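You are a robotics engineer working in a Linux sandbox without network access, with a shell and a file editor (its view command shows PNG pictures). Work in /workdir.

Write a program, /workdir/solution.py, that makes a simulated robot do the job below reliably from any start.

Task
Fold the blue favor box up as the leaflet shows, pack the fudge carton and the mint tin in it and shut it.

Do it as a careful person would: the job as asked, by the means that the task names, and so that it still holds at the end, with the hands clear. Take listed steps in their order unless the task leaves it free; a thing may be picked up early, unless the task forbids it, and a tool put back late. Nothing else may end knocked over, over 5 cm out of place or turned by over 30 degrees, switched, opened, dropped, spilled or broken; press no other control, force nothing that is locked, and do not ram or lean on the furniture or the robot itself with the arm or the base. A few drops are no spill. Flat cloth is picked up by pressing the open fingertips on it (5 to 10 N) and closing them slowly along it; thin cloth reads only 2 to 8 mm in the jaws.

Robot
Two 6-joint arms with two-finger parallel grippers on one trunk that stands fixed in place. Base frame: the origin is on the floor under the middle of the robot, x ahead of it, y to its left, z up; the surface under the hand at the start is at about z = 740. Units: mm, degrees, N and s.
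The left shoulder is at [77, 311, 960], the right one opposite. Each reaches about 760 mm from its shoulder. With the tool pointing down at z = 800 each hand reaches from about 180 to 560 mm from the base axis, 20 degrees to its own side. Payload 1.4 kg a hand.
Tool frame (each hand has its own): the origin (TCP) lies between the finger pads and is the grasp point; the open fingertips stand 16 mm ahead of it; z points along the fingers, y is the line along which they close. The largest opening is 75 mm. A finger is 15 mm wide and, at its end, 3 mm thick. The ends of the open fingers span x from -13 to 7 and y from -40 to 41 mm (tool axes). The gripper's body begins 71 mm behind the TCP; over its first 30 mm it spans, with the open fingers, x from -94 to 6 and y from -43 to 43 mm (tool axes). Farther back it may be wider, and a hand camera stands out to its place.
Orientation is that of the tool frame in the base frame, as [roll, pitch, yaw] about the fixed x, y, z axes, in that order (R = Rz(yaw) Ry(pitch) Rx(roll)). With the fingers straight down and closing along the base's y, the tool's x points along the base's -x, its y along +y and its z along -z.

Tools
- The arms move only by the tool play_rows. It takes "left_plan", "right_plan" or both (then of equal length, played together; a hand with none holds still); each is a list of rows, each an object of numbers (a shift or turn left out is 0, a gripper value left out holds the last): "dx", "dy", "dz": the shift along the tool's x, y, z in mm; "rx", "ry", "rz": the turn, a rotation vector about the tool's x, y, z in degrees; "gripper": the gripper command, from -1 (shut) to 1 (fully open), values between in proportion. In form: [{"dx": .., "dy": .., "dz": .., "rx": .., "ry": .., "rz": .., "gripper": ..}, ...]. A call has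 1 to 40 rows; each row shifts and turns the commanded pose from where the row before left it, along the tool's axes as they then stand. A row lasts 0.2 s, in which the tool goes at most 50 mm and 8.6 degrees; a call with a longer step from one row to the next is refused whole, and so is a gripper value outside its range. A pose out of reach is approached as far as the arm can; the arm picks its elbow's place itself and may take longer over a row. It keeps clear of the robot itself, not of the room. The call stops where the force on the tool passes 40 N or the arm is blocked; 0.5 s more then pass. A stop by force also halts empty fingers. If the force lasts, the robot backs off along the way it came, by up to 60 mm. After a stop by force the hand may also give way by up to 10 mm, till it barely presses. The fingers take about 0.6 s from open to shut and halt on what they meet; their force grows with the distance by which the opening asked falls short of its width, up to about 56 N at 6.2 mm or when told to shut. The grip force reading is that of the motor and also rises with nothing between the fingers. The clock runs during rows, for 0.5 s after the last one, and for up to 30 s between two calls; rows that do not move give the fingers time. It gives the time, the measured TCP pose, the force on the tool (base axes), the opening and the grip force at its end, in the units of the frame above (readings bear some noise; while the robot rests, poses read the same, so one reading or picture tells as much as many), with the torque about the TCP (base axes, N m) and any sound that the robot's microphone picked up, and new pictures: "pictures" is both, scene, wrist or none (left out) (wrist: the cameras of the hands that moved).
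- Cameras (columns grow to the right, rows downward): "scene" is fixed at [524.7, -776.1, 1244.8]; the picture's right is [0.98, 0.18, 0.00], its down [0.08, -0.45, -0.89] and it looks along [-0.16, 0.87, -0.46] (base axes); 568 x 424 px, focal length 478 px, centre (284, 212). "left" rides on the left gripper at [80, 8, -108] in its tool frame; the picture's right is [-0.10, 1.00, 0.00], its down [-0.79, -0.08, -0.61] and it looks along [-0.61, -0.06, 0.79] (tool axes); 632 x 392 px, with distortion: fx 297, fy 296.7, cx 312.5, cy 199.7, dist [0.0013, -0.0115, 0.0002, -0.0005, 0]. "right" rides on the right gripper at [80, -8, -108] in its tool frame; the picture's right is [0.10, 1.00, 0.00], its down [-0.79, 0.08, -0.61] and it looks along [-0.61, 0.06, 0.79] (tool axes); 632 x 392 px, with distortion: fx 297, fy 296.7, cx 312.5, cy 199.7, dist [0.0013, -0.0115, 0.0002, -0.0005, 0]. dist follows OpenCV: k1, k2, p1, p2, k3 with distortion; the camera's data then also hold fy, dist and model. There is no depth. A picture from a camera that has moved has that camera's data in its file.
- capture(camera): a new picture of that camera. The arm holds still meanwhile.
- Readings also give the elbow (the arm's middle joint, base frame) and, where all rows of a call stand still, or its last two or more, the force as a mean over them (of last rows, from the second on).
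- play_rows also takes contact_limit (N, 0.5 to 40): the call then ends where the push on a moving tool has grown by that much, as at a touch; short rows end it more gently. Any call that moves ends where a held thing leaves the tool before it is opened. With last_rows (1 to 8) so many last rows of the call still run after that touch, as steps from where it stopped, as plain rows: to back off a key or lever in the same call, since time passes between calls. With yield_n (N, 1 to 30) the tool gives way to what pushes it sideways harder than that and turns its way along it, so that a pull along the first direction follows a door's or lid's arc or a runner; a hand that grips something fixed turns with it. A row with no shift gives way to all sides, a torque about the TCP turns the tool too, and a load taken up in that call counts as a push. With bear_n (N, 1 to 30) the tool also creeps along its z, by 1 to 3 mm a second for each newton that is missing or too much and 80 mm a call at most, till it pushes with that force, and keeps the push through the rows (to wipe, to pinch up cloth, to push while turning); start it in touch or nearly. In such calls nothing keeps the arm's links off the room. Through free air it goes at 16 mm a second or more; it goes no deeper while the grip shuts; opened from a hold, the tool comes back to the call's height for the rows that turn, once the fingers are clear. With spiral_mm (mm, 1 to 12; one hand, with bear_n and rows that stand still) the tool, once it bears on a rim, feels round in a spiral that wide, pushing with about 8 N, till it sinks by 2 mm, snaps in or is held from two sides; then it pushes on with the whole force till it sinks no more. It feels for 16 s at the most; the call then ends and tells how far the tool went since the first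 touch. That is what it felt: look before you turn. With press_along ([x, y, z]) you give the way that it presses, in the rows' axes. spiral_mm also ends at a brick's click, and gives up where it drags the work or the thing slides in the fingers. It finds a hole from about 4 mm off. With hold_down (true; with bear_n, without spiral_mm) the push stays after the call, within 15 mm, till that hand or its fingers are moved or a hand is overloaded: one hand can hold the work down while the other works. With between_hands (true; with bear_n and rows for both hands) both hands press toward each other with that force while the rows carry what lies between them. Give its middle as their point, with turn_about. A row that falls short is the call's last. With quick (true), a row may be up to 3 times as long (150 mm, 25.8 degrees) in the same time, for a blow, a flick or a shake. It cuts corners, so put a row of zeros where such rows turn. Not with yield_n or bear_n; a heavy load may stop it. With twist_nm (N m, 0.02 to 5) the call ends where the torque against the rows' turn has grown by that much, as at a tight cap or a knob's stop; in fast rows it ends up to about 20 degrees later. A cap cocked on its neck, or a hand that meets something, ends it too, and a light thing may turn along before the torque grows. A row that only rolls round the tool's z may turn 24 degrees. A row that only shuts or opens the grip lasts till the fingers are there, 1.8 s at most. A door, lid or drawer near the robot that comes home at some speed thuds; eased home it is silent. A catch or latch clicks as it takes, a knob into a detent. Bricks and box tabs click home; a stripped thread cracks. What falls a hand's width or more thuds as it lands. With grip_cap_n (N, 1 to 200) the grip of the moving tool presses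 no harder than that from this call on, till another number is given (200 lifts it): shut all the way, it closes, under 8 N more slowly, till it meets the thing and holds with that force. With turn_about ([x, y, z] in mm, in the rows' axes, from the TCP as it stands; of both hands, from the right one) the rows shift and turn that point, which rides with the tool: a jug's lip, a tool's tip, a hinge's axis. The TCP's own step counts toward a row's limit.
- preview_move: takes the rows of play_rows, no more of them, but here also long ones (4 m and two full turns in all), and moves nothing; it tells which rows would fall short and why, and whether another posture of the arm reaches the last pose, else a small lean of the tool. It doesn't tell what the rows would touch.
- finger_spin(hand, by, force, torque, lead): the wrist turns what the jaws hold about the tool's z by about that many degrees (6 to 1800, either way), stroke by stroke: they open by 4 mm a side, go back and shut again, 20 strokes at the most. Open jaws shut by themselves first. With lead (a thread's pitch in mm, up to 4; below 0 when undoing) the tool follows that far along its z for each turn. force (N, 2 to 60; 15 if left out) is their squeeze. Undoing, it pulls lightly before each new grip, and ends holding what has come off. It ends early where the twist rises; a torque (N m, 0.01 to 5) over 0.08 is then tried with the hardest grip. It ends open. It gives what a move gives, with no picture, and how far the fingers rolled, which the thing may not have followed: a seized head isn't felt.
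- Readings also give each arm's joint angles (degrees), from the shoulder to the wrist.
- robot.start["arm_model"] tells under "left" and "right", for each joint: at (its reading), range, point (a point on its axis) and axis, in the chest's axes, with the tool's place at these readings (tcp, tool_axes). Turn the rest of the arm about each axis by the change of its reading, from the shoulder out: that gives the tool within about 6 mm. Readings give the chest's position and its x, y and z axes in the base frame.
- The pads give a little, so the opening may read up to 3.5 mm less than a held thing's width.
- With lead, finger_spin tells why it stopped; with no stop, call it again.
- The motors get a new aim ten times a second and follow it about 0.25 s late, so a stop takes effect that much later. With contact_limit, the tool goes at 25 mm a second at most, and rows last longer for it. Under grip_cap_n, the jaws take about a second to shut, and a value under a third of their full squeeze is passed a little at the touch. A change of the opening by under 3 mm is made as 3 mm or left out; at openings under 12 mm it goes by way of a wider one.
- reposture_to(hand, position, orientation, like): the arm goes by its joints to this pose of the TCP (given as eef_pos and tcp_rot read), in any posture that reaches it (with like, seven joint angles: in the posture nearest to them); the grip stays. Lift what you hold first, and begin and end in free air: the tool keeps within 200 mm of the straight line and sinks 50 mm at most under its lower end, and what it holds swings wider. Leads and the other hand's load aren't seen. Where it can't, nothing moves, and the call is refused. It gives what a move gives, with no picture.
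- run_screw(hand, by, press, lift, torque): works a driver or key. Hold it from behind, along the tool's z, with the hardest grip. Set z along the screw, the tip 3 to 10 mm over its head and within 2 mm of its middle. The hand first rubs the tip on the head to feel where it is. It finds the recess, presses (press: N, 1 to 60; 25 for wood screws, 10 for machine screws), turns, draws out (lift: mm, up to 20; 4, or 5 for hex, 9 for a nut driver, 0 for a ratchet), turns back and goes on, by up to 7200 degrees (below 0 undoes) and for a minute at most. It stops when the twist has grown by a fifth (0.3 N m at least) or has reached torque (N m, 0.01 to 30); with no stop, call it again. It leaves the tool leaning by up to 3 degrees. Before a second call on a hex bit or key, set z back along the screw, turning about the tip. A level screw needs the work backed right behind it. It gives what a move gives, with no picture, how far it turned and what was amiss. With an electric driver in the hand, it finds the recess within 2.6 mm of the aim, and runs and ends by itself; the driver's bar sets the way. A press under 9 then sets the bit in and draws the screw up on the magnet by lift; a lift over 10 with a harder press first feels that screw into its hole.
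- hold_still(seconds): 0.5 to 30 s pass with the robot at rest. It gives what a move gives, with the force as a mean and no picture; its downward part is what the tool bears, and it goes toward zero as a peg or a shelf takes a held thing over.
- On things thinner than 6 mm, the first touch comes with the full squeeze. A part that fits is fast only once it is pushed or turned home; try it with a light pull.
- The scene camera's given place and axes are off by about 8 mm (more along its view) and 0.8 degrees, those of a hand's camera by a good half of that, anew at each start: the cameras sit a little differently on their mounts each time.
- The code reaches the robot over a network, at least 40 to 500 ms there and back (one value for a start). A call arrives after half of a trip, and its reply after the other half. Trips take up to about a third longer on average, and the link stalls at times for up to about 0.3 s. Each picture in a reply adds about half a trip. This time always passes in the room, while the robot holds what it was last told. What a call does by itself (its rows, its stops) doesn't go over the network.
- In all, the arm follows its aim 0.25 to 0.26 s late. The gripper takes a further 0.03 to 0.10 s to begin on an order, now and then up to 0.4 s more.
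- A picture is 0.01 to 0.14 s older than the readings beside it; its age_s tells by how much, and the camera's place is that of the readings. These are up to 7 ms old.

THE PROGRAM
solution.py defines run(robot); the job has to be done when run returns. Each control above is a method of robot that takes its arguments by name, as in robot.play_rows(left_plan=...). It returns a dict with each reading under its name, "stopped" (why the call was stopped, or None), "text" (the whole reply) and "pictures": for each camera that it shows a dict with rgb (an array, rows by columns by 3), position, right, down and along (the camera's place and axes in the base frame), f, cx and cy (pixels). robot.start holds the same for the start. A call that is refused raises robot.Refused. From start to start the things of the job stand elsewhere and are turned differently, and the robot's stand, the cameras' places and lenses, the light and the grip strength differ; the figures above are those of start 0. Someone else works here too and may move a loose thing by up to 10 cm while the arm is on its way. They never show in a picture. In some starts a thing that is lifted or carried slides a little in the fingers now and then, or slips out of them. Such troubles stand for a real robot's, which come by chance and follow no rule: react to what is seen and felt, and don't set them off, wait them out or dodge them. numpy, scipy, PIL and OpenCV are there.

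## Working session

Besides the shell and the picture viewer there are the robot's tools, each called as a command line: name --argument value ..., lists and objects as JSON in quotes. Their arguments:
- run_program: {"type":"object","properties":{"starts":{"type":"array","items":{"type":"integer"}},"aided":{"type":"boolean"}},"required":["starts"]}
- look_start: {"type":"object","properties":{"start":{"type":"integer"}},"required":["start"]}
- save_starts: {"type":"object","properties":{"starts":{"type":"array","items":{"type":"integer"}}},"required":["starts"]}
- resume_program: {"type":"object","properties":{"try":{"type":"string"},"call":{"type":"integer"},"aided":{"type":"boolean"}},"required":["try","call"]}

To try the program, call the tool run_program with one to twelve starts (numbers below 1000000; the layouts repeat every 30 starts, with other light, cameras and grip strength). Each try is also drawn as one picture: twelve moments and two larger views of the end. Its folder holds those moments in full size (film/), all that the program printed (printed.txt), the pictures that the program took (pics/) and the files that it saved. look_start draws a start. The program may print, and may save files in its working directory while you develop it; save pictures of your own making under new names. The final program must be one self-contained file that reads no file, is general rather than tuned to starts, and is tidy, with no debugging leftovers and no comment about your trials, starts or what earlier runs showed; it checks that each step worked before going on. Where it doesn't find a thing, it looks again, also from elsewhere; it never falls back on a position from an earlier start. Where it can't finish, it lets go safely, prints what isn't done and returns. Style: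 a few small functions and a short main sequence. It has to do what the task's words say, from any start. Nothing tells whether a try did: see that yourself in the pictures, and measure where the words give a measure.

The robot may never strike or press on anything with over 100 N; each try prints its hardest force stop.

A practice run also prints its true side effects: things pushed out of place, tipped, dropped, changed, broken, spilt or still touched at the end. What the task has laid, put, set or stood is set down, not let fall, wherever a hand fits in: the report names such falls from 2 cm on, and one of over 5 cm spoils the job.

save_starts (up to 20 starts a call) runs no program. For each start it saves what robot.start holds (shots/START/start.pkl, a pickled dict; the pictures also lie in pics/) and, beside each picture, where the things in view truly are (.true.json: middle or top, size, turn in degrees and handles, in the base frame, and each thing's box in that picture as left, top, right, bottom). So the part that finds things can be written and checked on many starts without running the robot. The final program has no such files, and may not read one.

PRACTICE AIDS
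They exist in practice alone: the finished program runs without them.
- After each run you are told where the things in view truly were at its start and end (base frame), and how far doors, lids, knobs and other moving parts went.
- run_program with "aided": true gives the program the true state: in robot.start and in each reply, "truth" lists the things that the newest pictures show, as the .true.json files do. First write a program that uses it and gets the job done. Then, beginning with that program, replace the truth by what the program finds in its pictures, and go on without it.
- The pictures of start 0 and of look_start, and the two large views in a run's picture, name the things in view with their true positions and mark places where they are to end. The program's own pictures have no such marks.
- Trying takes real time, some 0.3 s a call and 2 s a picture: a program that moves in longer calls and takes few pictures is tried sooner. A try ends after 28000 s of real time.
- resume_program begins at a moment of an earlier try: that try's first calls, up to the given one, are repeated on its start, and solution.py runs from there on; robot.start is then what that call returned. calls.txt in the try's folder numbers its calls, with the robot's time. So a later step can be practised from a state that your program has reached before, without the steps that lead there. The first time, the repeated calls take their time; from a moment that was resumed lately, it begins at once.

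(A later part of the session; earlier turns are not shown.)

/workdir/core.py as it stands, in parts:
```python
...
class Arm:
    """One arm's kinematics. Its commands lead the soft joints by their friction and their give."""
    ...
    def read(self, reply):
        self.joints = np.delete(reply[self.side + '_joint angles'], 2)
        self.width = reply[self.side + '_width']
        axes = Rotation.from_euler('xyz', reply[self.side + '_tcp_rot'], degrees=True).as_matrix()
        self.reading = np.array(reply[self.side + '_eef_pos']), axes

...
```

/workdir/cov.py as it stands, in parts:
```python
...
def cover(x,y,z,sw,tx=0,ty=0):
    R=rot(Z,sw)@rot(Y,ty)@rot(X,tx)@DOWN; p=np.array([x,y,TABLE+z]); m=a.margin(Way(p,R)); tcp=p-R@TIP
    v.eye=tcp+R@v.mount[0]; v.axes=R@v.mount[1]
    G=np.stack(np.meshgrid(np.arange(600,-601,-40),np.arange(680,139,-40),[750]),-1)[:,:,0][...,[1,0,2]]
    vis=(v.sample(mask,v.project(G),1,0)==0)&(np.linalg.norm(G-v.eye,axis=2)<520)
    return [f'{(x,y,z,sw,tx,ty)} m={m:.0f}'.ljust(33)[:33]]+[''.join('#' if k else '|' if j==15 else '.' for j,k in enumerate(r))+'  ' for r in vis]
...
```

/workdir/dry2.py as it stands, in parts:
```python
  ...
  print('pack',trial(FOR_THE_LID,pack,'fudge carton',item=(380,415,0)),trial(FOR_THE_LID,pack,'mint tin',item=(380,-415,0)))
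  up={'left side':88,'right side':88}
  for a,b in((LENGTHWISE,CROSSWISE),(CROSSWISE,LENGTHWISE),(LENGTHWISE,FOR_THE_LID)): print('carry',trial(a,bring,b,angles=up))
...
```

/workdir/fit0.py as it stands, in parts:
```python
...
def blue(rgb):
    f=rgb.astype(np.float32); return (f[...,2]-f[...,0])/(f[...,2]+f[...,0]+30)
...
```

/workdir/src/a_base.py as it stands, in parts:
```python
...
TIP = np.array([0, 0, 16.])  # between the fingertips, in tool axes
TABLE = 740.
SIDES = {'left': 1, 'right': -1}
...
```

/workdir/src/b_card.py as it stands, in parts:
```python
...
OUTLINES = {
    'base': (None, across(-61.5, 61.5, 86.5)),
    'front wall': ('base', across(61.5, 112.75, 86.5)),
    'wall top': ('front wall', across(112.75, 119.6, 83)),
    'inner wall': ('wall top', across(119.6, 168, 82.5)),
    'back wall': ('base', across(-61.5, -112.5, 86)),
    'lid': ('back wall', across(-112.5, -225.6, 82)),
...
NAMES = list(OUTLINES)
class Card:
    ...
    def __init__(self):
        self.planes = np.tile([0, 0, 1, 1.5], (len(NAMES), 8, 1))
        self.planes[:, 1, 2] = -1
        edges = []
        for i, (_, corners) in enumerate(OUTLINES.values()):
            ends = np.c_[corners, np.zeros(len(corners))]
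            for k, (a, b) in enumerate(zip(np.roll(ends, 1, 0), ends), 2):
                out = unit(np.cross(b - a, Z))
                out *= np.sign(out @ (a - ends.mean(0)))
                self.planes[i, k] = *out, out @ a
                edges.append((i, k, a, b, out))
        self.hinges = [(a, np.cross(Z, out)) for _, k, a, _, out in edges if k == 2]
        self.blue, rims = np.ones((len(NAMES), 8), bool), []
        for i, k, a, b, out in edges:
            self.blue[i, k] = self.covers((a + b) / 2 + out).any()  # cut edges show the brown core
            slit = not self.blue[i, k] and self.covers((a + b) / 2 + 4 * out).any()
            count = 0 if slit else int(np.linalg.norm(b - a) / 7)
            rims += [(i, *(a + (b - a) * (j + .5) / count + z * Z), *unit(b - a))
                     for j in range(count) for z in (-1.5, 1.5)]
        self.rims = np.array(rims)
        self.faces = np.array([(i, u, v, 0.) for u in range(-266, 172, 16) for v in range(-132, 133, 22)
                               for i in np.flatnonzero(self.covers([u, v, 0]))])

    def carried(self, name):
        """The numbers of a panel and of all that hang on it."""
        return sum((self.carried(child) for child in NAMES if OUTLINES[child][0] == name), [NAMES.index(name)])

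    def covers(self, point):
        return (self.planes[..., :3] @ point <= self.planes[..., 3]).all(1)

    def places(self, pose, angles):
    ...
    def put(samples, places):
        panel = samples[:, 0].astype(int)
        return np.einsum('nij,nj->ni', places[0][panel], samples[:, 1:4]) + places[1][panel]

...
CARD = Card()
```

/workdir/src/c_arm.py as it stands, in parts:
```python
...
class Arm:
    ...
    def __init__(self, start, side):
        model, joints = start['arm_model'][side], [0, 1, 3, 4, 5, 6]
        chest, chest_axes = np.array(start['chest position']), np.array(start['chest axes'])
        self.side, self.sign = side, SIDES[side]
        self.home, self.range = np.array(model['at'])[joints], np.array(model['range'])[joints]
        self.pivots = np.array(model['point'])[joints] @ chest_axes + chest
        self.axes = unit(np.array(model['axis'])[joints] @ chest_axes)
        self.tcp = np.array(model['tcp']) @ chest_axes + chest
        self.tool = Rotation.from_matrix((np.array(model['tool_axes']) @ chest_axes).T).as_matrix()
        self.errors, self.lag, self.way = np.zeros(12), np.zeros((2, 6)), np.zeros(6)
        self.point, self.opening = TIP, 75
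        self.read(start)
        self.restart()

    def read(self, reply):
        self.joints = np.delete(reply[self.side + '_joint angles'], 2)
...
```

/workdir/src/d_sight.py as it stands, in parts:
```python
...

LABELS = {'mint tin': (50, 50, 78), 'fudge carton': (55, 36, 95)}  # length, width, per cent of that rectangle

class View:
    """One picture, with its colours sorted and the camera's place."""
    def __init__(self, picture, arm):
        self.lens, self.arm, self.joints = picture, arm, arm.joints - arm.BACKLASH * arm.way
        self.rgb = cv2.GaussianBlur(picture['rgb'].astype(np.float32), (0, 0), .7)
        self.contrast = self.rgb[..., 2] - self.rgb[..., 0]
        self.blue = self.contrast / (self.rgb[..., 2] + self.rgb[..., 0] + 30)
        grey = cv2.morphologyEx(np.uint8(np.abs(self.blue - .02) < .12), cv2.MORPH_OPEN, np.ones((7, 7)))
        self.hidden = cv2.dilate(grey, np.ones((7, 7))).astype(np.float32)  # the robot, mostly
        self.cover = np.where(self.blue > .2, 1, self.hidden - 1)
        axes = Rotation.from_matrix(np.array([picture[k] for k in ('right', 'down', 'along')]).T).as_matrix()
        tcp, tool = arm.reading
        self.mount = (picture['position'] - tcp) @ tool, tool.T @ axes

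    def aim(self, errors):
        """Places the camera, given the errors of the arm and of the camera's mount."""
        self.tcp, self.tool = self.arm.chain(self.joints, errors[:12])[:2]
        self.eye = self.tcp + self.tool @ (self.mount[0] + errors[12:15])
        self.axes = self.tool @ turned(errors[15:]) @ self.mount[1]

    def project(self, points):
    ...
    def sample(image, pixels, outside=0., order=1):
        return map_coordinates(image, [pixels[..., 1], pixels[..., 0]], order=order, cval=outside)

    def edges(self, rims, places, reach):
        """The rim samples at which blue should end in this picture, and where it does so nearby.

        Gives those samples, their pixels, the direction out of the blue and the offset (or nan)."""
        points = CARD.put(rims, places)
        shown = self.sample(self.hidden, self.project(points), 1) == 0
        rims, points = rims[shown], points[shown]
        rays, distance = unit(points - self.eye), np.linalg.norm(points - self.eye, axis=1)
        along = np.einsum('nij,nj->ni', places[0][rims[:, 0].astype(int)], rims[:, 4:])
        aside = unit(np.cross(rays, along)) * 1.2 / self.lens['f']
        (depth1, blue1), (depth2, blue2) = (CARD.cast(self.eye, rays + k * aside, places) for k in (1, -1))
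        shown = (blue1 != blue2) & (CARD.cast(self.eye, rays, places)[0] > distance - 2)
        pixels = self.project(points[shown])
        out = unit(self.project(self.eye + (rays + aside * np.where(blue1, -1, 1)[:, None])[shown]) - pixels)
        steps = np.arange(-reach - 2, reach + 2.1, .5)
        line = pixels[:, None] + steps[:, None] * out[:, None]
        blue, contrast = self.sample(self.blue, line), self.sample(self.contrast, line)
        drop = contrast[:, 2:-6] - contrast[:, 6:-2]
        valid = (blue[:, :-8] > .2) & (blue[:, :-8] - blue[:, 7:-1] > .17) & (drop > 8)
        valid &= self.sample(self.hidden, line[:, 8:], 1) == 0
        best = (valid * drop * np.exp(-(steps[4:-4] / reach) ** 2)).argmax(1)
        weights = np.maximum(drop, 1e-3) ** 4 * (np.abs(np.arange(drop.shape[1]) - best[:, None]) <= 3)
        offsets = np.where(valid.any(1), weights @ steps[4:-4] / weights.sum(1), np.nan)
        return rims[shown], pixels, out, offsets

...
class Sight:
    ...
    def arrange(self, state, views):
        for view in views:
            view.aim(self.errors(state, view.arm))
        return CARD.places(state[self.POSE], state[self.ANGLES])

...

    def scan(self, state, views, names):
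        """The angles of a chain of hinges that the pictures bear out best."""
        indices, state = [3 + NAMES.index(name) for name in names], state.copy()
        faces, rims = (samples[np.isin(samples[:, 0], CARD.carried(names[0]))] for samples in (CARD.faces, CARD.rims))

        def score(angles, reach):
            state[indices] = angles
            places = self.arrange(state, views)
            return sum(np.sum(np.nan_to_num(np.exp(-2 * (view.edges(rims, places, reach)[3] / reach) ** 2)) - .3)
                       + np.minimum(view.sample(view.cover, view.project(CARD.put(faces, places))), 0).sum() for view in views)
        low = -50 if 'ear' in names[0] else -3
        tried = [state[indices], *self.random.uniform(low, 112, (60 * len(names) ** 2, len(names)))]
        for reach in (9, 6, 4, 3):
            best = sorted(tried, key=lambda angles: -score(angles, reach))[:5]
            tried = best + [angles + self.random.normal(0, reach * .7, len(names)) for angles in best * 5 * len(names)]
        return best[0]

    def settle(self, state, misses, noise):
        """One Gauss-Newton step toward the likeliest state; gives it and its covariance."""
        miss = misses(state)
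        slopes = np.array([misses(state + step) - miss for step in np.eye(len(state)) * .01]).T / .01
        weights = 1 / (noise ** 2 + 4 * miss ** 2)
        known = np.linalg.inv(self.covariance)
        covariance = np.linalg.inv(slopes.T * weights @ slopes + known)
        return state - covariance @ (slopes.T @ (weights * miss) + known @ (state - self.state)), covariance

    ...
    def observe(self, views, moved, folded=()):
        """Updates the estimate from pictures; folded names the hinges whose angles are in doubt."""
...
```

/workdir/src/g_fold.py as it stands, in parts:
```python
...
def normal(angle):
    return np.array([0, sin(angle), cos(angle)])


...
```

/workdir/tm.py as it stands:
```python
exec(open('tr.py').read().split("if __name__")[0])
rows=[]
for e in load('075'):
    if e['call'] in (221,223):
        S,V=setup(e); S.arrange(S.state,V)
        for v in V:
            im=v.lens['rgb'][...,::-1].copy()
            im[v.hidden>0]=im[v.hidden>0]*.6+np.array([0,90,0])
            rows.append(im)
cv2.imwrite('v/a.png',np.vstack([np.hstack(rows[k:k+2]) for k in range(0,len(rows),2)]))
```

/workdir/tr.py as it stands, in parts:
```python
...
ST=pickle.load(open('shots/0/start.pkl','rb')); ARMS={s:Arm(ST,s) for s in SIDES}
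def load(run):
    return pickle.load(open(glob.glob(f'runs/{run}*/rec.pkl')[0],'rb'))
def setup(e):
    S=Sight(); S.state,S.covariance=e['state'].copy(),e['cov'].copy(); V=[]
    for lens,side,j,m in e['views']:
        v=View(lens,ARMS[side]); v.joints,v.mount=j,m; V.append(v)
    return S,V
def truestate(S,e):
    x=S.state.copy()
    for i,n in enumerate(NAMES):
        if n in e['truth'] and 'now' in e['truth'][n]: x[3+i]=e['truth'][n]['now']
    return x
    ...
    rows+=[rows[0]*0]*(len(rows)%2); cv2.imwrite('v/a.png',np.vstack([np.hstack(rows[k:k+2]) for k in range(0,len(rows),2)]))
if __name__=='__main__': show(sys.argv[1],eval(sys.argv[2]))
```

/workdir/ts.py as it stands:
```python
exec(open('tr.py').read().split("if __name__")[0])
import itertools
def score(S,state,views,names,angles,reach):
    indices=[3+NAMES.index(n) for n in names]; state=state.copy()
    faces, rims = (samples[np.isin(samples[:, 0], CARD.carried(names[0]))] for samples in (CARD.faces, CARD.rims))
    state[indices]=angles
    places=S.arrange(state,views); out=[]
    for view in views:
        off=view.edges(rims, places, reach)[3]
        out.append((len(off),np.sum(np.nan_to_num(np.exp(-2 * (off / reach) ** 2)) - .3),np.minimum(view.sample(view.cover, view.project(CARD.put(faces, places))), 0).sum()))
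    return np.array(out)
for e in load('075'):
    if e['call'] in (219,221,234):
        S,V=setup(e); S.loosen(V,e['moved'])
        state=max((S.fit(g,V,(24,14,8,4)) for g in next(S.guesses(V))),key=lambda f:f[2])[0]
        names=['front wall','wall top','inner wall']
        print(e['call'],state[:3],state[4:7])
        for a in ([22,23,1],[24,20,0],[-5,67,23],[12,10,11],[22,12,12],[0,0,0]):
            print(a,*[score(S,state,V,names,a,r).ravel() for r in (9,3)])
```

View /workdir/v/a.png

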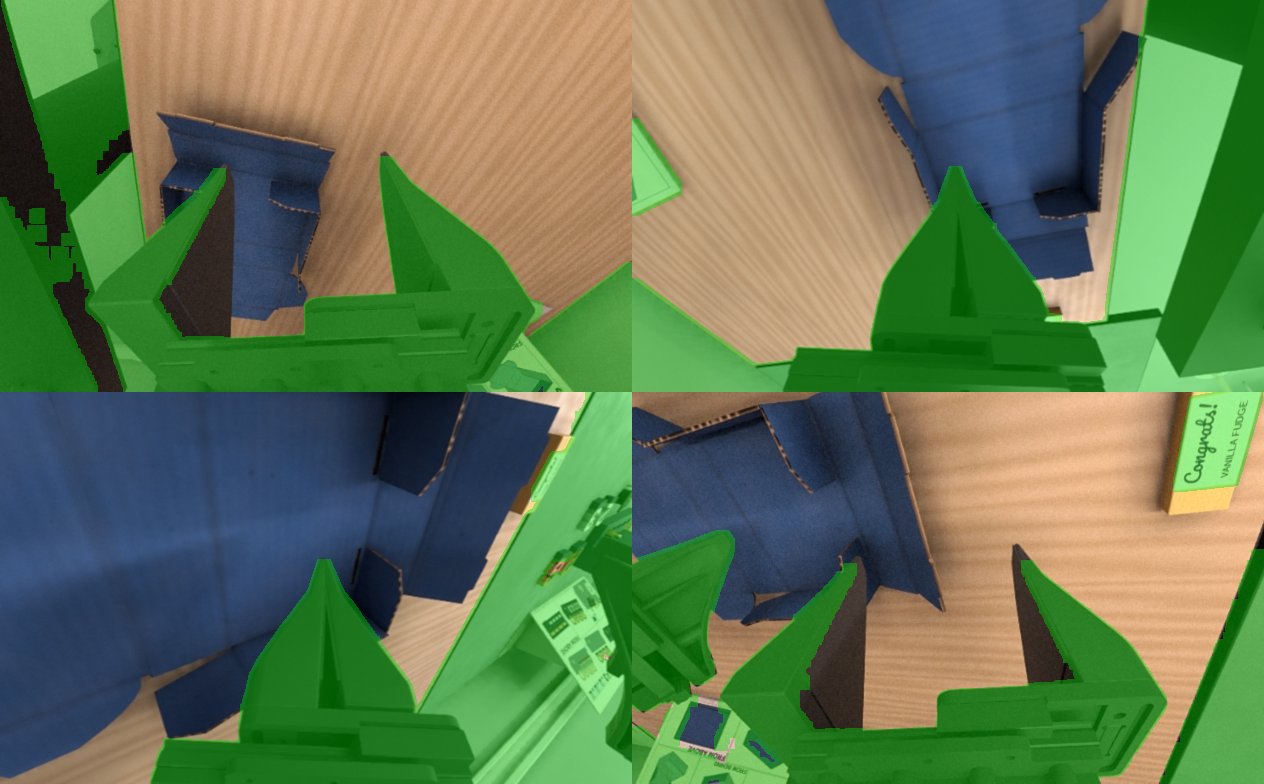

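```bash
cd /workdir && cat > tm2.py <<'EOF'
exec(open('tr.py').read().split("if __name__")[0])
for n in range(30):
    st=pickle.load(open(f'shots/{n}/start.pkl','rb'))
    o=[]
    for s in SIDES:
        v=View(st['pictures'][s],Arm(st,s)); v.aim(np.zeros(18))
        g=np.stack(np.meshgrid(np.arange(200,650,5.),np.arange(-500,500,5.),[TABLE]),-1)[:,:,0].reshape(-1,3)
        p=v.project(g); ok=(p[:,0]>5)&(p[:,0]<625)&(p[:,1]>5)&(p[:,1]<150); p=p[ok].astype(int)
        c=v.rgb[p[:,1],p[:,0]]; b=v.blue[p[:,1],p[:,0]]
        t=b<-.05
        if t.sum()>30: o.append(f'table {np.median(c[t],0)} b {np.percentile(b[t],[5,50,90]).round(2).tolist()} minR {np.percentile(c[t][:,0],2):.0f}')
        if (b>.2).sum()>30: o.append(f'blue {np.median(c[b>.2],0)}')
    print(n,*o)
EOF
python3 tm2.py | sed -E 's/\.( +|\])/\1/g; s/  +/ /g' | cut -c1-190
```

```text
0 table [161 142.6 113.6] b [-0.18, -0.16, -0.14] minR 143 table [186.7 157.4 124.7] b [-0.2, -0.18, -0.14] minR 154 blue [ 66.7 96.2 146.2]
1 table [164.5 136.4 101.1] b [-0.23, -0.22, -0.2] minR 139 blue [ 51.4 73.5 105.4] table [122.2 111.6 88.1] b [-0.16, -0.14, -0.13] minR 104 blue [39 64.2 98.2]
2 table [154.9 137.8 105.7] b [-0.2, -0.17, -0.15] minR 105 table [173.7 149.7 113.6] b [-0.21, -0.19, -0.16] minR 103 blue [ 58.1 84.9 122.1]
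3 table [184.5 157.8 111.7] b [-0.25, -0.22, -0.2] minR 132 blue [ 60 85.9 116.1] table [172.3 149.6 104.1] b [-0.25, -0.22, -0.19] minR 124
4 table [182.1 161.9 125.4] b [-0.19, -0.17, -0.15] minR 132 blue [ 50.5 77.8 116.2] table [140.9 128.6 102.2] b [-0.16, -0.14, -0.13] minR 116 blue [ 42.9 69.7 105.5]
5 table [167.4 142.8 103.6] b [-0.23, -0.21, -0.19] minR 119 blue [45.3 66.7 93.7] table [146.2 120.6 86 ] b [-0.25, -0.23, -0.2] minR 117 blue [46.3 66.8 93.8]
6 table [155.8 133.5 99.2] b [-0.22, -0.2, -0.18] minR 141 table [175.9 147.9 111.8] b [-0.22, -0.2, -0.18] minR 81
7 table [152.6 124.2 91.3] b [-0.25, -0.22, -0.21] minR 135 table [160.7 130.8 100.2] b [-0.23, -0.21, -0.19] minR 83
8 table [151.2 132.9 97.3] b [-0.21, -0.19, -0.17] minR 116 blue [ 48.6 73.5 103.9] table [170.9 145.1 106 ] b [-0.23, -0.21, -0.19] minR 135 blue [ 58 83.1 116.5]
9 table [174 144.6 110.3] b [-0.22, -0.2, -0.19] minR 131 blue [ 56.8 81.8 121.1] table [152 131.4 99.9] b [-0.21, -0.19, -0.17] minR 103
10 table [147 121.3 87.1] b [-0.25, -0.22, -0.2] minR 95 blue [39.3 56.3 78.4] table [134.8 106.3 76.5] b [-0.26, -0.24, -0.21] minR 106 blue [45.2 63.3 89.8]
11 table [150.9 124.2 89 ] b [-0.25, -0.23, -0.21] minR 73 table [169.2 140 98.4] b [-0.26, -0.24, -0.21] minR 123 blue [ 56.6 80.7 110.9]
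12 table [197.1 167.1 124.9] b [-0.23, -0.2, -0.18] minR 119 blue [ 51.9 75.4 108.2] table [153.7 131.8 97.2] b [-0.22, -0.2, -0.18] minR 121 blue [ 51.4 77.1 112.6]
13 table [142 119.5 83.4] b [-0.25, -0.23, -0.22] minR 101 blue [41.2 61.3 84.5] table [178.6 142.1 99.6] b [-0.28, -0.26, -0.21] minR 118 blue [ 60.1 81.9 110.5]
14 table [160.1 133.4 95.9] b [-0.25, -0.22, -0.21] minR 88 blue [41.1 59.3 84.1] table [138.9 111.2 77.8] b [-0.27, -0.25, -0.22] minR 105 blue [47.4 66.3 92.3]
15 table [176.9 147.5 107.8] b [-0.24, -0.22, -0.21] minR 159 table [169.4 144.3 102.1] b [-0.25, -0.22, -0.21] minR 153
16 table [194 169.6 128.1] b [-0.22, -0.19, -0.17] minR 149 blue [ 60.7 90 127.5] table [199.7 170.5 125.1] b [-0.24, -0.21, -0.17] minR 164 blue [ 62.8 91.7 128.1]
17 table [153.8 129.5 91.3] b [-0.25, -0.23, -0.21] minR 122 blue [46.9 69.4 95.9] table [148.6 128.4 94.3] b [-0.23, -0.2, -0.15] minR 109 blue [ 48.8 72.9 102.9]
18 table [204.8 178.5 135.8] b [-0.22, -0.19, -0.16] minR 158 blue [ 57.8 85.1 120.4] table [208.1 171.6 129.4] b [-0.25, -0.22, -0.18] minR 156 blue [ 68.4 94.8 132.9]
19 table [199 169.2 122.7] b [-0.27, -0.21, -0.19] minR 126 blue [ 59.8 86.7 118.5] table [182.8 158.2 118.4] b [-0.21, -0.19, -0.17] minR 72
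20 table [188.2 168.3 131.6] b [-0.19, -0.16, -0.15] minR 158 blue [ 60.4 92.6 137.1] table [200.1 173.7 132.8] b [-0.2, -0.18, -0.17] minR 175 blue [ 67.7 101.7 147.2]
21 table [164.9 145.8 115.7] b [-0.18, -0.16, -0.14] minR 121 blue [ 53.5 81.3 125.6] table [166.7 146.6 115.9] b [-0.18, -0.16, -0.14] minR 122 blue [ 52 80 122.6]
22 table [199.6 155.1 115.5] b [-0.27, -0.24, -0.22] minR 134 blue [52.5 69.5 99.2] table [166.2 138.5 108.5] b [-0.21, -0.19, -0.15] minR 135 blue [ 56.3 81.3 122.4]
23 table [160 137.1 102.3] b [-0.23, -0.2, -0.17] minR 108 blue [46 67.9 98 ] table [162.4 136.5 98.3] b [-0.24, -0.22, -0.17] minR 111 blue [ 57.2 82.4 114.8]
24 table [161.7 138.2 106.5] b [-0.21, -0.19, -0.17] minR 140 table [149.9 129.7 102.4] b [-0.19, -0.17, -0.15] minR 103 blue [ 51.4 76.7 115.2]
25 table [148.7 123.3 86.9] b [-0.26, -0.23, -0.21] minR 109 blue [41.8 60.3 83.5] table [138.1 114.8 84.3] b [-0.23, -0.21, -0.2] minR 116
26 table [159.8 132.8 98.2] b [-0.24, -0.21, -0.19] minR 111 table [156.9 129.9 97.7] b [-0.23, -0.21, -0.17] minR 129 blue [ 55.3 78.3 112.9]
27 table [158.1 130.2 93.3] b [-0.25, -0.22, -0.2] minR 84 table [136.3 127.1 103.5] b [-0.14, -0.12, -0.09] minR 108 blue [ 46.7 76 117.9]
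28 table [223 192.5 151.6] b [-0.2, -0.17, -0.16] minR 148 blue [ 61.4 90.1 133.4] table [254.5 216.2 164.6] b [-0.24, -0.2, -0.16] minR 231 blue [ 95.8 128.7 184.8]
29 table [181.1 157 126.5] b [-0.18, -0.16, -0.15] minR 105 blue [ 56.1 83 127.3] table [132.8 114.1 93.9] b [-0.18, -0.15, -0.14] minR 119
```

```bash
cd /workdir && python3 - <<'EOF'
import re
def sub(f,a,b):
    s=open(f).read(); assert a in s,(f,a); open(f,'w').write(s.replace(a,b,1))
sub('src/c_arm.py',"""        self.point, self.opening = TIP, 75
""","""        self.point, self.opening = TIP, 75
        rgb = start['pictures'][side]['rgb'].astype(float)
        wood = rgb[(rgb[..., 0] > 1.15 * rgb[..., 2]) & (rgb[..., 0] > 70)]
        self.gains = [165, 140, 105] / np.median(wood, 0)  # the table gives the camera's white balance
""")
sub('src/d_sight.py',"picture['rgb'].astype(np.float32)","np.float32(picture['rgb'] * arm.gains)")
sub('src/d_sight.py',"""        grey = cv2.morphologyEx(np.uint8(np.abs(self.blue - .02) < .12), cv2.MORPH_OPEN, np.ones((7, 7)))
        self.hidden = cv2.dilate(grey, np.ones((7, 7))).astype(np.float32)  # the robot, mostly
""","""        grey = (self.blue < .14) & ((self.blue > -.1) | (self.rgb[..., 0] < 60))
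        grey = cv2.morphologyEx(np.uint8(grey), cv2.MORPH_OPEN, np.ones((7, 7)))
        self.hidden = cv2.dilate(grey, np.ones((7, 7))).astype(np.float32)  # the robot, mostly
""")
sub('tr.py',"""def load(run):
""","""def load(run):
    n=int(glob.glob(f'runs/{run}*')[0].split('start')[1]); st=pickle.load(open(f'shots/{n}/start.pkl','rb')); ARMS.update({s:Arm(st,s) for s in SIDES})
""")
EOF
python3 tm.py; python3 ts.py; python3 tm2.py | sed -E 's/\.( +|\])/\1/g; s/  +/ /g' | cut -c1-190 | sed -n '1,6p;23p;28,30p'; cat tf2.py | head -40
```

```text
219 [343.3  84.2  90.3] [23.8 20.2  0.2]
[22, 23, 1] [42.  22.9 -9.  15.  10.2  0. ] [42.  20.  -9.  15.   8.7  0. ]
[24, 20, 0] [42.  23.1 -9.  15.  10.4  0. ] [42.  20.8 -9.  15.   9.9  0. ]
[-5, 67, 23] [96.  23.2 -6.  21.   1.9 -1. ] [96.  17.4 -6.  21.   0.3 -1. ]
[12, 10, 11] [ 33.   -9.2 -23.   17.    1.3  -1. ] [ 33.   -9.8 -23.   17.   -3.9  -1. ]
[22, 12, 12] [43.  23.2 -9.  15.  10.1  0. ] [43.  17.9 -9.  15.   7.6  0. ]
[0, 0, 0] [ 54.  -16.2 -30.   18.   -4.   -1. ] [ 54.  -16.2 -30.   18.   -5.4  -1. ]
221 [343.3  84.4  90.4] [24.1 19.5  0.2]
[22, 23, 1] [42.  22.8 -9.  15.  10.3  0. ] [42.  19.4 -9.  15.   8.7  0. ]
[24, 20, 0] [42.  23.  -9.  15.  10.4  0. ] [42.  20.7 -9.  15.   9.9  0. ]
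[-5, 67, 23] [96.  23.2 -4.7 21.   1.9 -1. ] [96.  17.4 -4.7 21.   0.4 -1. ]
[12, 10, 11] [ 33.   -9.1 -23.   16.    1.6  -1. ] [ 33.   -9.9 -23.   16.   -3.6  -1. ]
[22, 12, 12] [43.  23.2 -9.  15.  10.1  0. ] [43.  18.  -9.  15.   7.9  0. ]
[0, 0, 0] [ 54.  -16.2 -30.   18.   -4.   -1.1] [ 54.  -16.2 -30.   18.   -5.4  -1.1]
234 [342.   82.4  90.5] [-6.4 45.1  2.1]
[22, 23, 1] [42.  -8.4  0.  13.   1.4 -3. ] [ 42.  -10.8   0.   13.   -3.6  -3. ]
[24, 20, 0] [42.  -8.6  0.  13.   0.9 -3. ] [ 42.  -10.7   0.   13.   -3.7  -3. ]
[-5, 67, 23] [ 96.  -21.5   0.   19.    3.2  -1. ] [ 96.  -24.    0.   19.    0.2  -1. ]
[12, 10, 11] [33.  19.8 -7.1 14.   8.6 -0.2] [33.  18.2 -7.1 14.   7.4 -0.2]
[22, 12, 12] [43.  -8.6  0.  13.   1.7 -3. ] [ 43.  -11.6   0.   13.   -3.6  -3. ]
[0, 0, 0] [ 54.  -14.7 -16.   15.   -0.8  -1.3] [ 54.  -15.9 -16.   15.   -3.8  -1.3]
0 table [157.2 133.1 100.2] b [-0.22, -0.2, -0.18] minR 140 table [161.4 137 102.4] b [-0.22, -0.2, -0.16] minR 131 blue [ 57.6 83.6 120 ]
1 table [151.7 128.2 96.5] b [-0.22, -0.2, -0.18] minR 128 blue [ 47.4 69 100.6] table [168 143.3 107.6] b [-0.22, -0.2, -0.18] minR 142 blue [ 53.6 82.5 120.5]
2 table [162.3 138.1 104 ] b [-0.23, -0.2, -0.18] minR 109 table [164.7 139.7 105.6] b [-0.22, -0.2, -0.17] minR 97 blue [ 55.1 79.2 113.5]
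3 table [167.3 141.7 106.7] b [-0.23, -0.2, -0.18] minR 124 blue [ 54.5 77.1 110.8] table [158.4 133.7 100 ] b [-0.22, -0.2, -0.17] minR 130
4 table [170 145.6 110.1] b [-0.22, -0.19, -0.17] minR 120 blue [ 47.1 69.9 101.7] table [161.2 137.4 104 ] b [-0.21, -0.19, -0.18] minR 114 blue [ 49.1 74.6 107.7]
5 table [175.9 150.4 114.6] b [-0.21, -0.19, -0.17] minR 125 blue [ 47.6 70.2 103.5] table [161.9 137.1 102.4] b [-0.23, -0.2, -0.17] minR 132 blue [ 51.3 76.1 111.9]
22 table [176.3 150 112.2] b [-0.22, -0.2, -0.18] minR 121 blue [46.4 67.1 96.4] table [161.3 136.5 103.6] b [-0.22, -0.19, -0.15] minR 131 blue [ 54.6 80.2 116.9]
27 table [162.9 137.9 103 ] b [-0.22, -0.2, -0.17] minR 94 table [155.9 131.8 99.8] b [-0.22, -0.19, -0.16] minR 114 blue [ 53.3 79 113.8]
28 table [174.5 148.2 112.9] b [-0.21, -0.19, -0.18] minR 112 blue [48 69.3 99.3] table [165.4 140.1 105.4] b [-0.24, -0.2, -0.16] minR 150 blue [ 62.2 83.4 118.3]
29 table [143.6 121.3 91.4] b [-0.21, -0.2, -0.18] minR 74 blue [44.5 64.2 92.2] table [163.4 138.9 105.9] b [-0.22, -0.19, -0.18] minR 131
exec(open('tf.py').read().split("if __name__")[0])
D=[]
for i in range(30):
    T={}
    for c in ('left','right','scene'): T.update({t['name']:t for t in json.load(open(f'shots/{i}/pics/000_{c}.true.json'))['things']})
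    D+=[(f'shots/{i}/pics/000_{s}.png',T) for s in SIDES]
for run in ('065_start4','066_start13','066_start22'):
    T={t['name']:t for t in pickle.load(open(f'runs/{run}/log.pkl','rb'))[0]['truth']}
    D+=[(f,T) for f in sorted(glob.glob(f'runs/{run}/pics/*t.png'))]

R={n:[[],[]] for n in LABELS}; t0=time.time(); miss=[]
for f,T in D:
    v=picview(f)
    for n in LABELS:
        F=np.array(v.find(n)).reshape(-1,3)
        if n not in T: continue
        d=np.hypot(*(F[:,:2]-T[n]['centre'][:2]).T)<75
        if d.any(): R[n][0].append((int(d.sum()),round(np.median(wrap(F[d,2]-T[n]['yaw'],180))),round(np.ptp(F[d,:2],axis=0).max())))
        else:
            g=np.stack(np.meshgrid(np.arange(-70,70,1.),np.arange(-70,70,1.),[19]),-1)[:,:,0]+[*T[n]['centre'][:2],TABLE]
            im=cv2.remap(v.lens['rgb'][...,::-1],*v.project(g).astype(np.float32).transpose(2,0,1),1)
            if (im[45:95,45:95].max(2)>70).mean()>.9: miss.append(im)
        if (~d).any(): R[n][1].append((int((~d).sum()),f,F[~d][0]))
print((time.time()-t0)/len(D))
for n in R:
    print(n,'true',len(R[n][0]),[r[0] for r in sorted(R[n][0])],'spread',[r[2] for r in sorted(R[n][0])]); print(' false',R[n][1][:8])
print([r[1] for r in sorted(R['fudge carton'][0])])
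miss+=[miss[0]*0]*(-len(miss)%10); cv2.imwrite('v/a.png',np.vstack([np.hstack(miss[k:k+10]) for k in range(0,len(miss),10)]))
```

```bash
cd /workdir && cat > tm.py <<'EOF'
exec(open('tr.py').read().split("if __name__")[0])
rows=[]
for e in load('075'):
    if e['call'] in (221,):
        S,V=setup(e); S.state=truestate(S,e); S.observe(V,2); 
        for ang in ([22,23,1],[-5,67,23]):
          x=S.state.copy(); x[4:7]=ang
          pl=S.arrange(x,V); v=V[0]
          im=v.lens['rgb'][...,::-1].copy()
          im[v.hidden>0]=im[v.hidden>0]*.6+np.array([0,90,0])
          im=cv2.resize(im[80:330,120:370],None,fx=2.5,fy=2.5)
          f=CARD.faces[np.isin(CARD.faces[:,0],CARD.carried('front wall'))]; p=v.project(CARD.put(f,pl)); c=v.sample(v.cover,p)
          for q,k in zip(p,c): cv2.circle(im,tuple(((q+.5-[120,80])*2.5).astype(int)),2,(0,0,255) if k<-.3 else (255,255,255),-1)
          r=CARD.rims[np.isin(CARD.rims[:,0],CARD.carried('front wall'))]; _,p,o,off=v.edges(r,pl,3)
          for q,f in zip(p,off): cv2.circle(im,tuple(((q+.5-[120,80])*2.5).astype(int)),2,(255,0,255) if np.isnan(f) else (0,255,0) if abs(f)<1.5 else (0,255,255),-1)
          rows.append(im)
cv2.imwrite('v/a.png',np.hstack(rows))
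EOF
python3 tm.py
```

```text
(no output)
```

View /workdir/v/a.png

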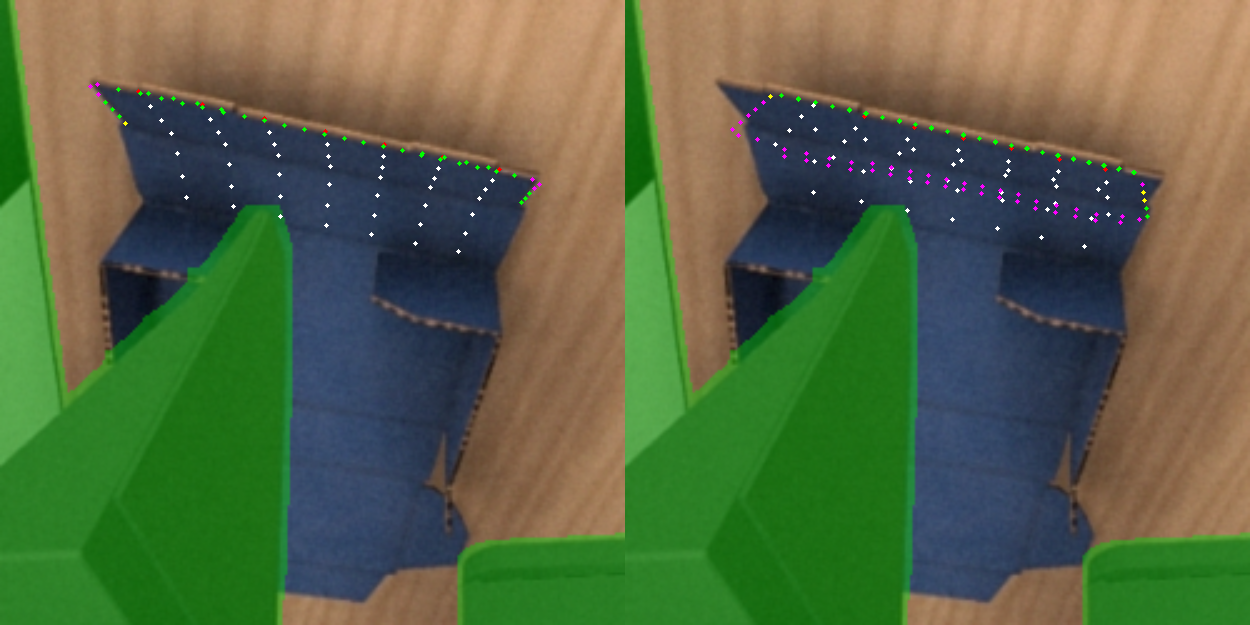

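```bash
cd /workdir && python3 - <<'EOF'
def sub(f,a,b):
    s=open(f).read(); assert a in s,(f,a); open(f,'w').write(s.replace(a,b,1))
sub('src/b_card.py',"""        self.faces = np.array([(i, u, v, 0.) for u in range(-266, 172, 16) for v in range(-132, 133, 22)
                               for i in np.flatnonzero(self.covers([u, v, 0]))])
""","""        self.faces = np.array([(i, u, v, 0.) for u in range(-262, 172, 14) for v in range(-132, 133, 22)
                               for i in np.flatnonzero(self.covers([u, v, 0], 4))])
""")
sub('src/b_card.py',"""    def covers(self, point):
        return (self.planes[..., :3] @ point <= self.planes[..., 3]).all(1)
""","""    def covers(self, point, margin=0):
        return (self.planes[..., :3] @ point + margin * (self.planes[..., 2] == 0) <= self.planes[..., 3]).all(1)
""")
s=open('src/d_sight.py').read()
a=s.index("    def scan("); b=s.index("    def settle(")
s=s[:a]+'''    def scan(self, state, views, names):
        """The angles of a chain of hinges that the pictures bear out best; a third one bends as the second."""
        indices, state, free = [3 + NAMES.index(name) for name in names], state.copy(), [0, 1, 1][:len(names)]
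        faces, rims = (samples[np.isin(samples[:, 0], CARD.carried(names[0]))] for samples in (CARD.faces, CARD.rims))

        def score(angles, reach):
            state[indices] = angles[free]
            places = self.arrange(state, views)
            return sum(np.sum(np.nan_to_num(np.exp(-2 * (view.edges(rims, places, reach)[3] / reach) ** 2)) - MISS)
                       + np.minimum(view.sample(view.cover, view.project(CARD.put(faces, places))), 0).sum() for view in views)
        grid = np.arange(-50 if 'ear' in names[0] else 0, 112, 6. if names[1:] else 2.)
        tried = [np.array([first, second]) for first in grid for second in (grid if names[1:] else [0])]
        for reach in (9, 6, 4, 3):
            best = sorted(tried, key=lambda angles: -score(angles, reach))[:6]
            tried = best + [angles + self.random.normal(0, reach * .5, 2) for angles in best * 6]
        return best[0][free]

'''+s[b:]
s=s.replace("LABELS = {","MISS = .3\nLABELS = {")
open('src/d_sight.py','w').write(s)
EOF
ls runs/*/rec.pkl
cat > tsc.py <<'EOF'
exec(open('tr.py').read().split("if __name__")[0])
import multiprocessing as mp
def job(a):
    run,k,miss=a; globals()['MISS']=miss; e=load(run)[k]; out=[]
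    for names in SETS:
        if not all(n in e['truth'] for n in names): continue
        S,V=setup(e); t=truestate(S,e); S.state=t.copy()
        for n in names: S[n]=0 if t[3+NAMES.index(n)]>40 else 60*(len(names)==1)
        ok=S.observe(V,e['moved'],names); T=np.array([t[3+NAMES.index(n)] for n in names]); G=np.array([S[n] for n in names])
        if len(names)==3: T,G=[np.array([q[0],q[1]+q[2]]) for q in (T,G)]
        out.append((run,e['call'],names[0],ok,T,G))
    return out
SETS=[['front wall','wall top','inner wall'],['back wall','lid'],['left side'],['right front ear'],['left back ear'],['right lid wing']]
if __name__=='__main__':
    runs=sys.argv[1].split(',')
    for miss in eval(sys.argv[2]):
        J=[(r,k,miss) for r in runs for k,e in enumerate(load(r)) if e['folded']]
        R=sum(mp.Pool().map(job,J),[]); print('miss',miss,len(R),'median',np.median([np.abs(T-G).max() for *_,T,G in R]))
        for r in R:
            if np.abs(r[4]-r[5]).max()>6 or not r[3]: print('  ',*r)
EOF
nproc; export OMP_NUM_THREADS=1 OPENBLAS_NUM_THREADS=1; time python3 tsc.py 072,074,075 "[.3,.5]"
```

```text
runs/067_start0/rec.pkl
runs/068_start13/rec.pkl
runs/069_start22/rec.pkl
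runs/072_start22/rec.pkl
runs/073_start22/rec.pkl
runs/074_start22/rec.pkl
runs/075_start22/rec.pkl
2
miss 0.3 84 median 0.83449357560035
   072 186 front wall True [ 0.3 -0. ] [ 5.1 -8.5]
   072 188 front wall True [ 0.3 -0. ] [ 5.3 -8.8]
   072 219 front wall True [ 0.7 -1.3] [ 5.5 -9.4]
   074 218 front wall True [13.7 47.4] [18.8 30.9]
   074 243 front wall True [10.  46.5] [19.8 16.9]
   075 219 front wall True [22.5 24.1] [ -4.9 134.7]
   075 219 right lid wing True [0.1] [61.]
   075 221 front wall True [22.5 24.1] [ -6.5 145.9]
   075 221 right lid wing True [0.1] [60.4]
   075 234 front wall True [ 9.8 24.8] [13.3 18.6]
   075 234 right lid wing True [0.1] [60.7]
miss 0.5 84 median 0.8711591553943266
   072 186 front wall True [ 0.3 -0. ] [ 5.1 -8.5]
   072 188 front wall True [ 0.3 -0. ] [ 5.3 -8.8]
   072 219 front wall True [ 0.7 -1.3] [ 5.4 -9.2]
   074 188 front wall True [ 0.2 -0. ] [ 5.2 -8.8]
   074 220 front wall True [13.7 47.4] [19.4 26.3]
   074 243 front wall True [10.  46.5] [19.5 17.8]
   075 188 right lid wing True [0.1] [6.9]
   075 219 front wall True [22.5 24.1] [ -5.1 136.6]
   075 219 right lid wing True [0.1] [61.]
   075 221 front wall True [22.5 24.1] [ -4.8 132.1]
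   075 221 right lid wing True [0.1] [60.4]
   075 234 front wall True [ 9.8 24.8] [13.3 18.6]
   075 234 right lid wing True [0.1] [60.7]
real	2m40.824s
user	4m38.442s
sys	0m1.568s
```

```bash
cd /workdir && python3 - <<'EOF'
def sub(f,a,b):
    s=open(f).read(); assert a in s,(f,a); open(f,'w').write(s.replace(a,b,1))
sub('src/b_card.py',"""        edges = []
        for i, (_, corners) in enumerate(OUTLINES.values()):
            ends = np.c_[corners, np.zeros(len(corners))]
""","""        self.corners = [np.c_[corners, np.zeros(len(corners))] for _, corners in OUTLINES.values()]
        edges = []
        for i, ends in enumerate(self.corners):
""")
sub('src/d_sight.py',"""    def edges(self""","""    def overlap(self, places):
        \"\"\"How many pixels within the card's outline are blue, less those that show the table.\"\"\"
        mask = np.zeros(self.cover.shape, np.uint8)
        for corners, turn, shift in zip(CARD.corners, *places):
            cv2.fillConvexPoly(mask, np.int32(8 * self.project(corners @ turn.T + shift).clip(-2e3, 2e3)), 1, shift=3)
        return self.cover[mask > 0].sum()

    def edges(self""")
sub('src/d_sight.py',"""        faces, rims = (samples[np.isin(samples[:, 0], CARD.carried(names[0]))] for samples in (CARD.faces, CARD.rims))
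""","""        rims = CARD.rims[np.isin(CARD.rims[:, 0], CARD.carried(names[0]))]
""")
sub('src/d_sight.py',"""np.minimum(view.sample(view.cover, view.project(CARD.put(faces, places))), 0).sum() for""","""view.overlap(places) / AREA for""")
sub('src/d_sight.py',"MISS = .3","MISS, AREA = .3, 30")
sub('tsc.py',"globals()['MISS']=miss","globals().update(MISS=miss[0],AREA=miss[1])")
sub('tsc.py',"ok,T,G))","ok,T,G,np.sqrt(np.diag(S.covariance))[3+NAMES.index(names[0])].round(1)))")
sub('tsc.py',"for *_,T,G in R","for *_,T,G,_ in R")
sub('tsc.py',"""        for r in R:""","""        print({n[0]:np.percentile([r[6] for r in R if r[2]==n[0]],[50,90]).tolist() for n in SETS})
        for r in R:""")
EOF
export OMP_NUM_THREADS=1 OPENBLAS_NUM_THREADS=1; time python3 tsc.py 074,075 "[(.3,30),(.4,12)]"
```

```text
miss (0.3, 30) 48 median 1.0275015300071253
{'front wall': [1.9, 2.42], 'back wall': [1.6, 1.96], 'left side': [0.75, 0.9], 'right front ear': [1.05, 1.8], 'left back ear': [1.3, 1.3], 'right lid wing': [2.5, 5.23]}
   074 218 front wall True [13.7 47.4] [19.  29.9] 1.9
   074 220 front wall True [13.7 47.4] [19.8 23.6] 2.1
   075 219 right lid wing True [0.1] [71.4] 5.2
   075 221 right lid wing True [0.1] [60.2] 4.5
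   075 234 right lid wing True [0.1] [69.7] 5.3
miss (0.4, 12) 48 median 0.9395676353800004
{'front wall': [1.95, 2.12], 'back wall': [1.6, 1.96], 'left side': [0.75, 0.9], 'right front ear': [1.05, 1.8], 'left back ear': [1.3, 1.39], 'right lid wing': [2.5, 5.09]}
   074 218 front wall True [13.7 47.4] [19.1 27.9] 2.0
   074 220 front wall True [13.7 47.4] [19.1 27.1] 2.0
   075 188 front wall True [ 0.2 -0. ] [-3.9  7. ] 1.9
   075 188 right lid wing True [0.1] [-6.1] 3.2
   075 219 right lid wing True [0.1] [74.1] 5.0
   075 221 right lid wing True [0.1] [67.4] 4.9
   075 234 right lid wing True [0.1] [74.2] 5.3
real	1m35.131s
user	3m7.373s
sys	0m0.971s
```

```bash
cd /workdir && ls runs/074*/ runs/074*/film runs/074*/pics | head -70; python3 - <<'EOF'
exec(open('tr.py').read().split("if __name__")[0])
for e in load('074'):
    print(e['call'],{k:round(v['now']) for k,v in e['truth'].items() if 'now' in v and k in ('front wall','wall top','inner wall')})
EOF
python3 tr.py 074 "[218,243]"
```

```text
runs/074_start22/:
calls.txt
film
film.png
log.txt
mark_8.pkl
mark_9.pkl
pics
printed.txt
rec.pkl
solution.py

runs/074_start22/film:
00_453s.png
01_478s.png
02_478s.png
03_504s.png
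04_504s.png
05_531s.png
06_531s.png
07_560s.png
08_560s.png
09_591s.png
10_591s.png
11_597s.png

runs/074_start22/pics:
231_left.json
231_left.png
231_right.json
231_right.png
233_left.json
233_left.png
233_right.json
233_right.png
235_left.json
235_left.png
235_right.json
235_right.png
239_left.json
239_left.png
250_left.json
250_left.png
265_left.json
265_left.png
265_right.json
265_right.png
267_left.json
267_left.png
267_right.json
267_right.png
269_left.json
269_left.png
269_right.json
269_right.png
274_left.json
274_left.png
292_left.json
292_left.png
292_right.json
292_right.png
294_left.json
294_left.png
294_right.json
294_right.png
188 {'front wall': 0, 'wall top': 0, 'inner wall': 0}
190 {'front wall': 0, 'wall top': 0, 'inner wall': 0}
194 {'front wall': 0, 'wall top': 0, 'inner wall': 0}
204 {'front wall': 1, 'wall top': 19, 'inner wall': 2}
218 {'front wall': 14, 'wall top': 44, 'inner wall': 4}
220 {'front wall': 14, 'wall top': 44, 'inner wall': 4}
222 {'front wall': 14, 'wall top': 44, 'inner wall': 4}
226 {'front wall': 14, 'wall top': 44, 'inner wall': 4}
243 {'front wall': 10, 'wall top': 43, 'inner wall': 3}
245 {'front wall': 10, 'wall top': 43, 'inner wall': 3}
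```

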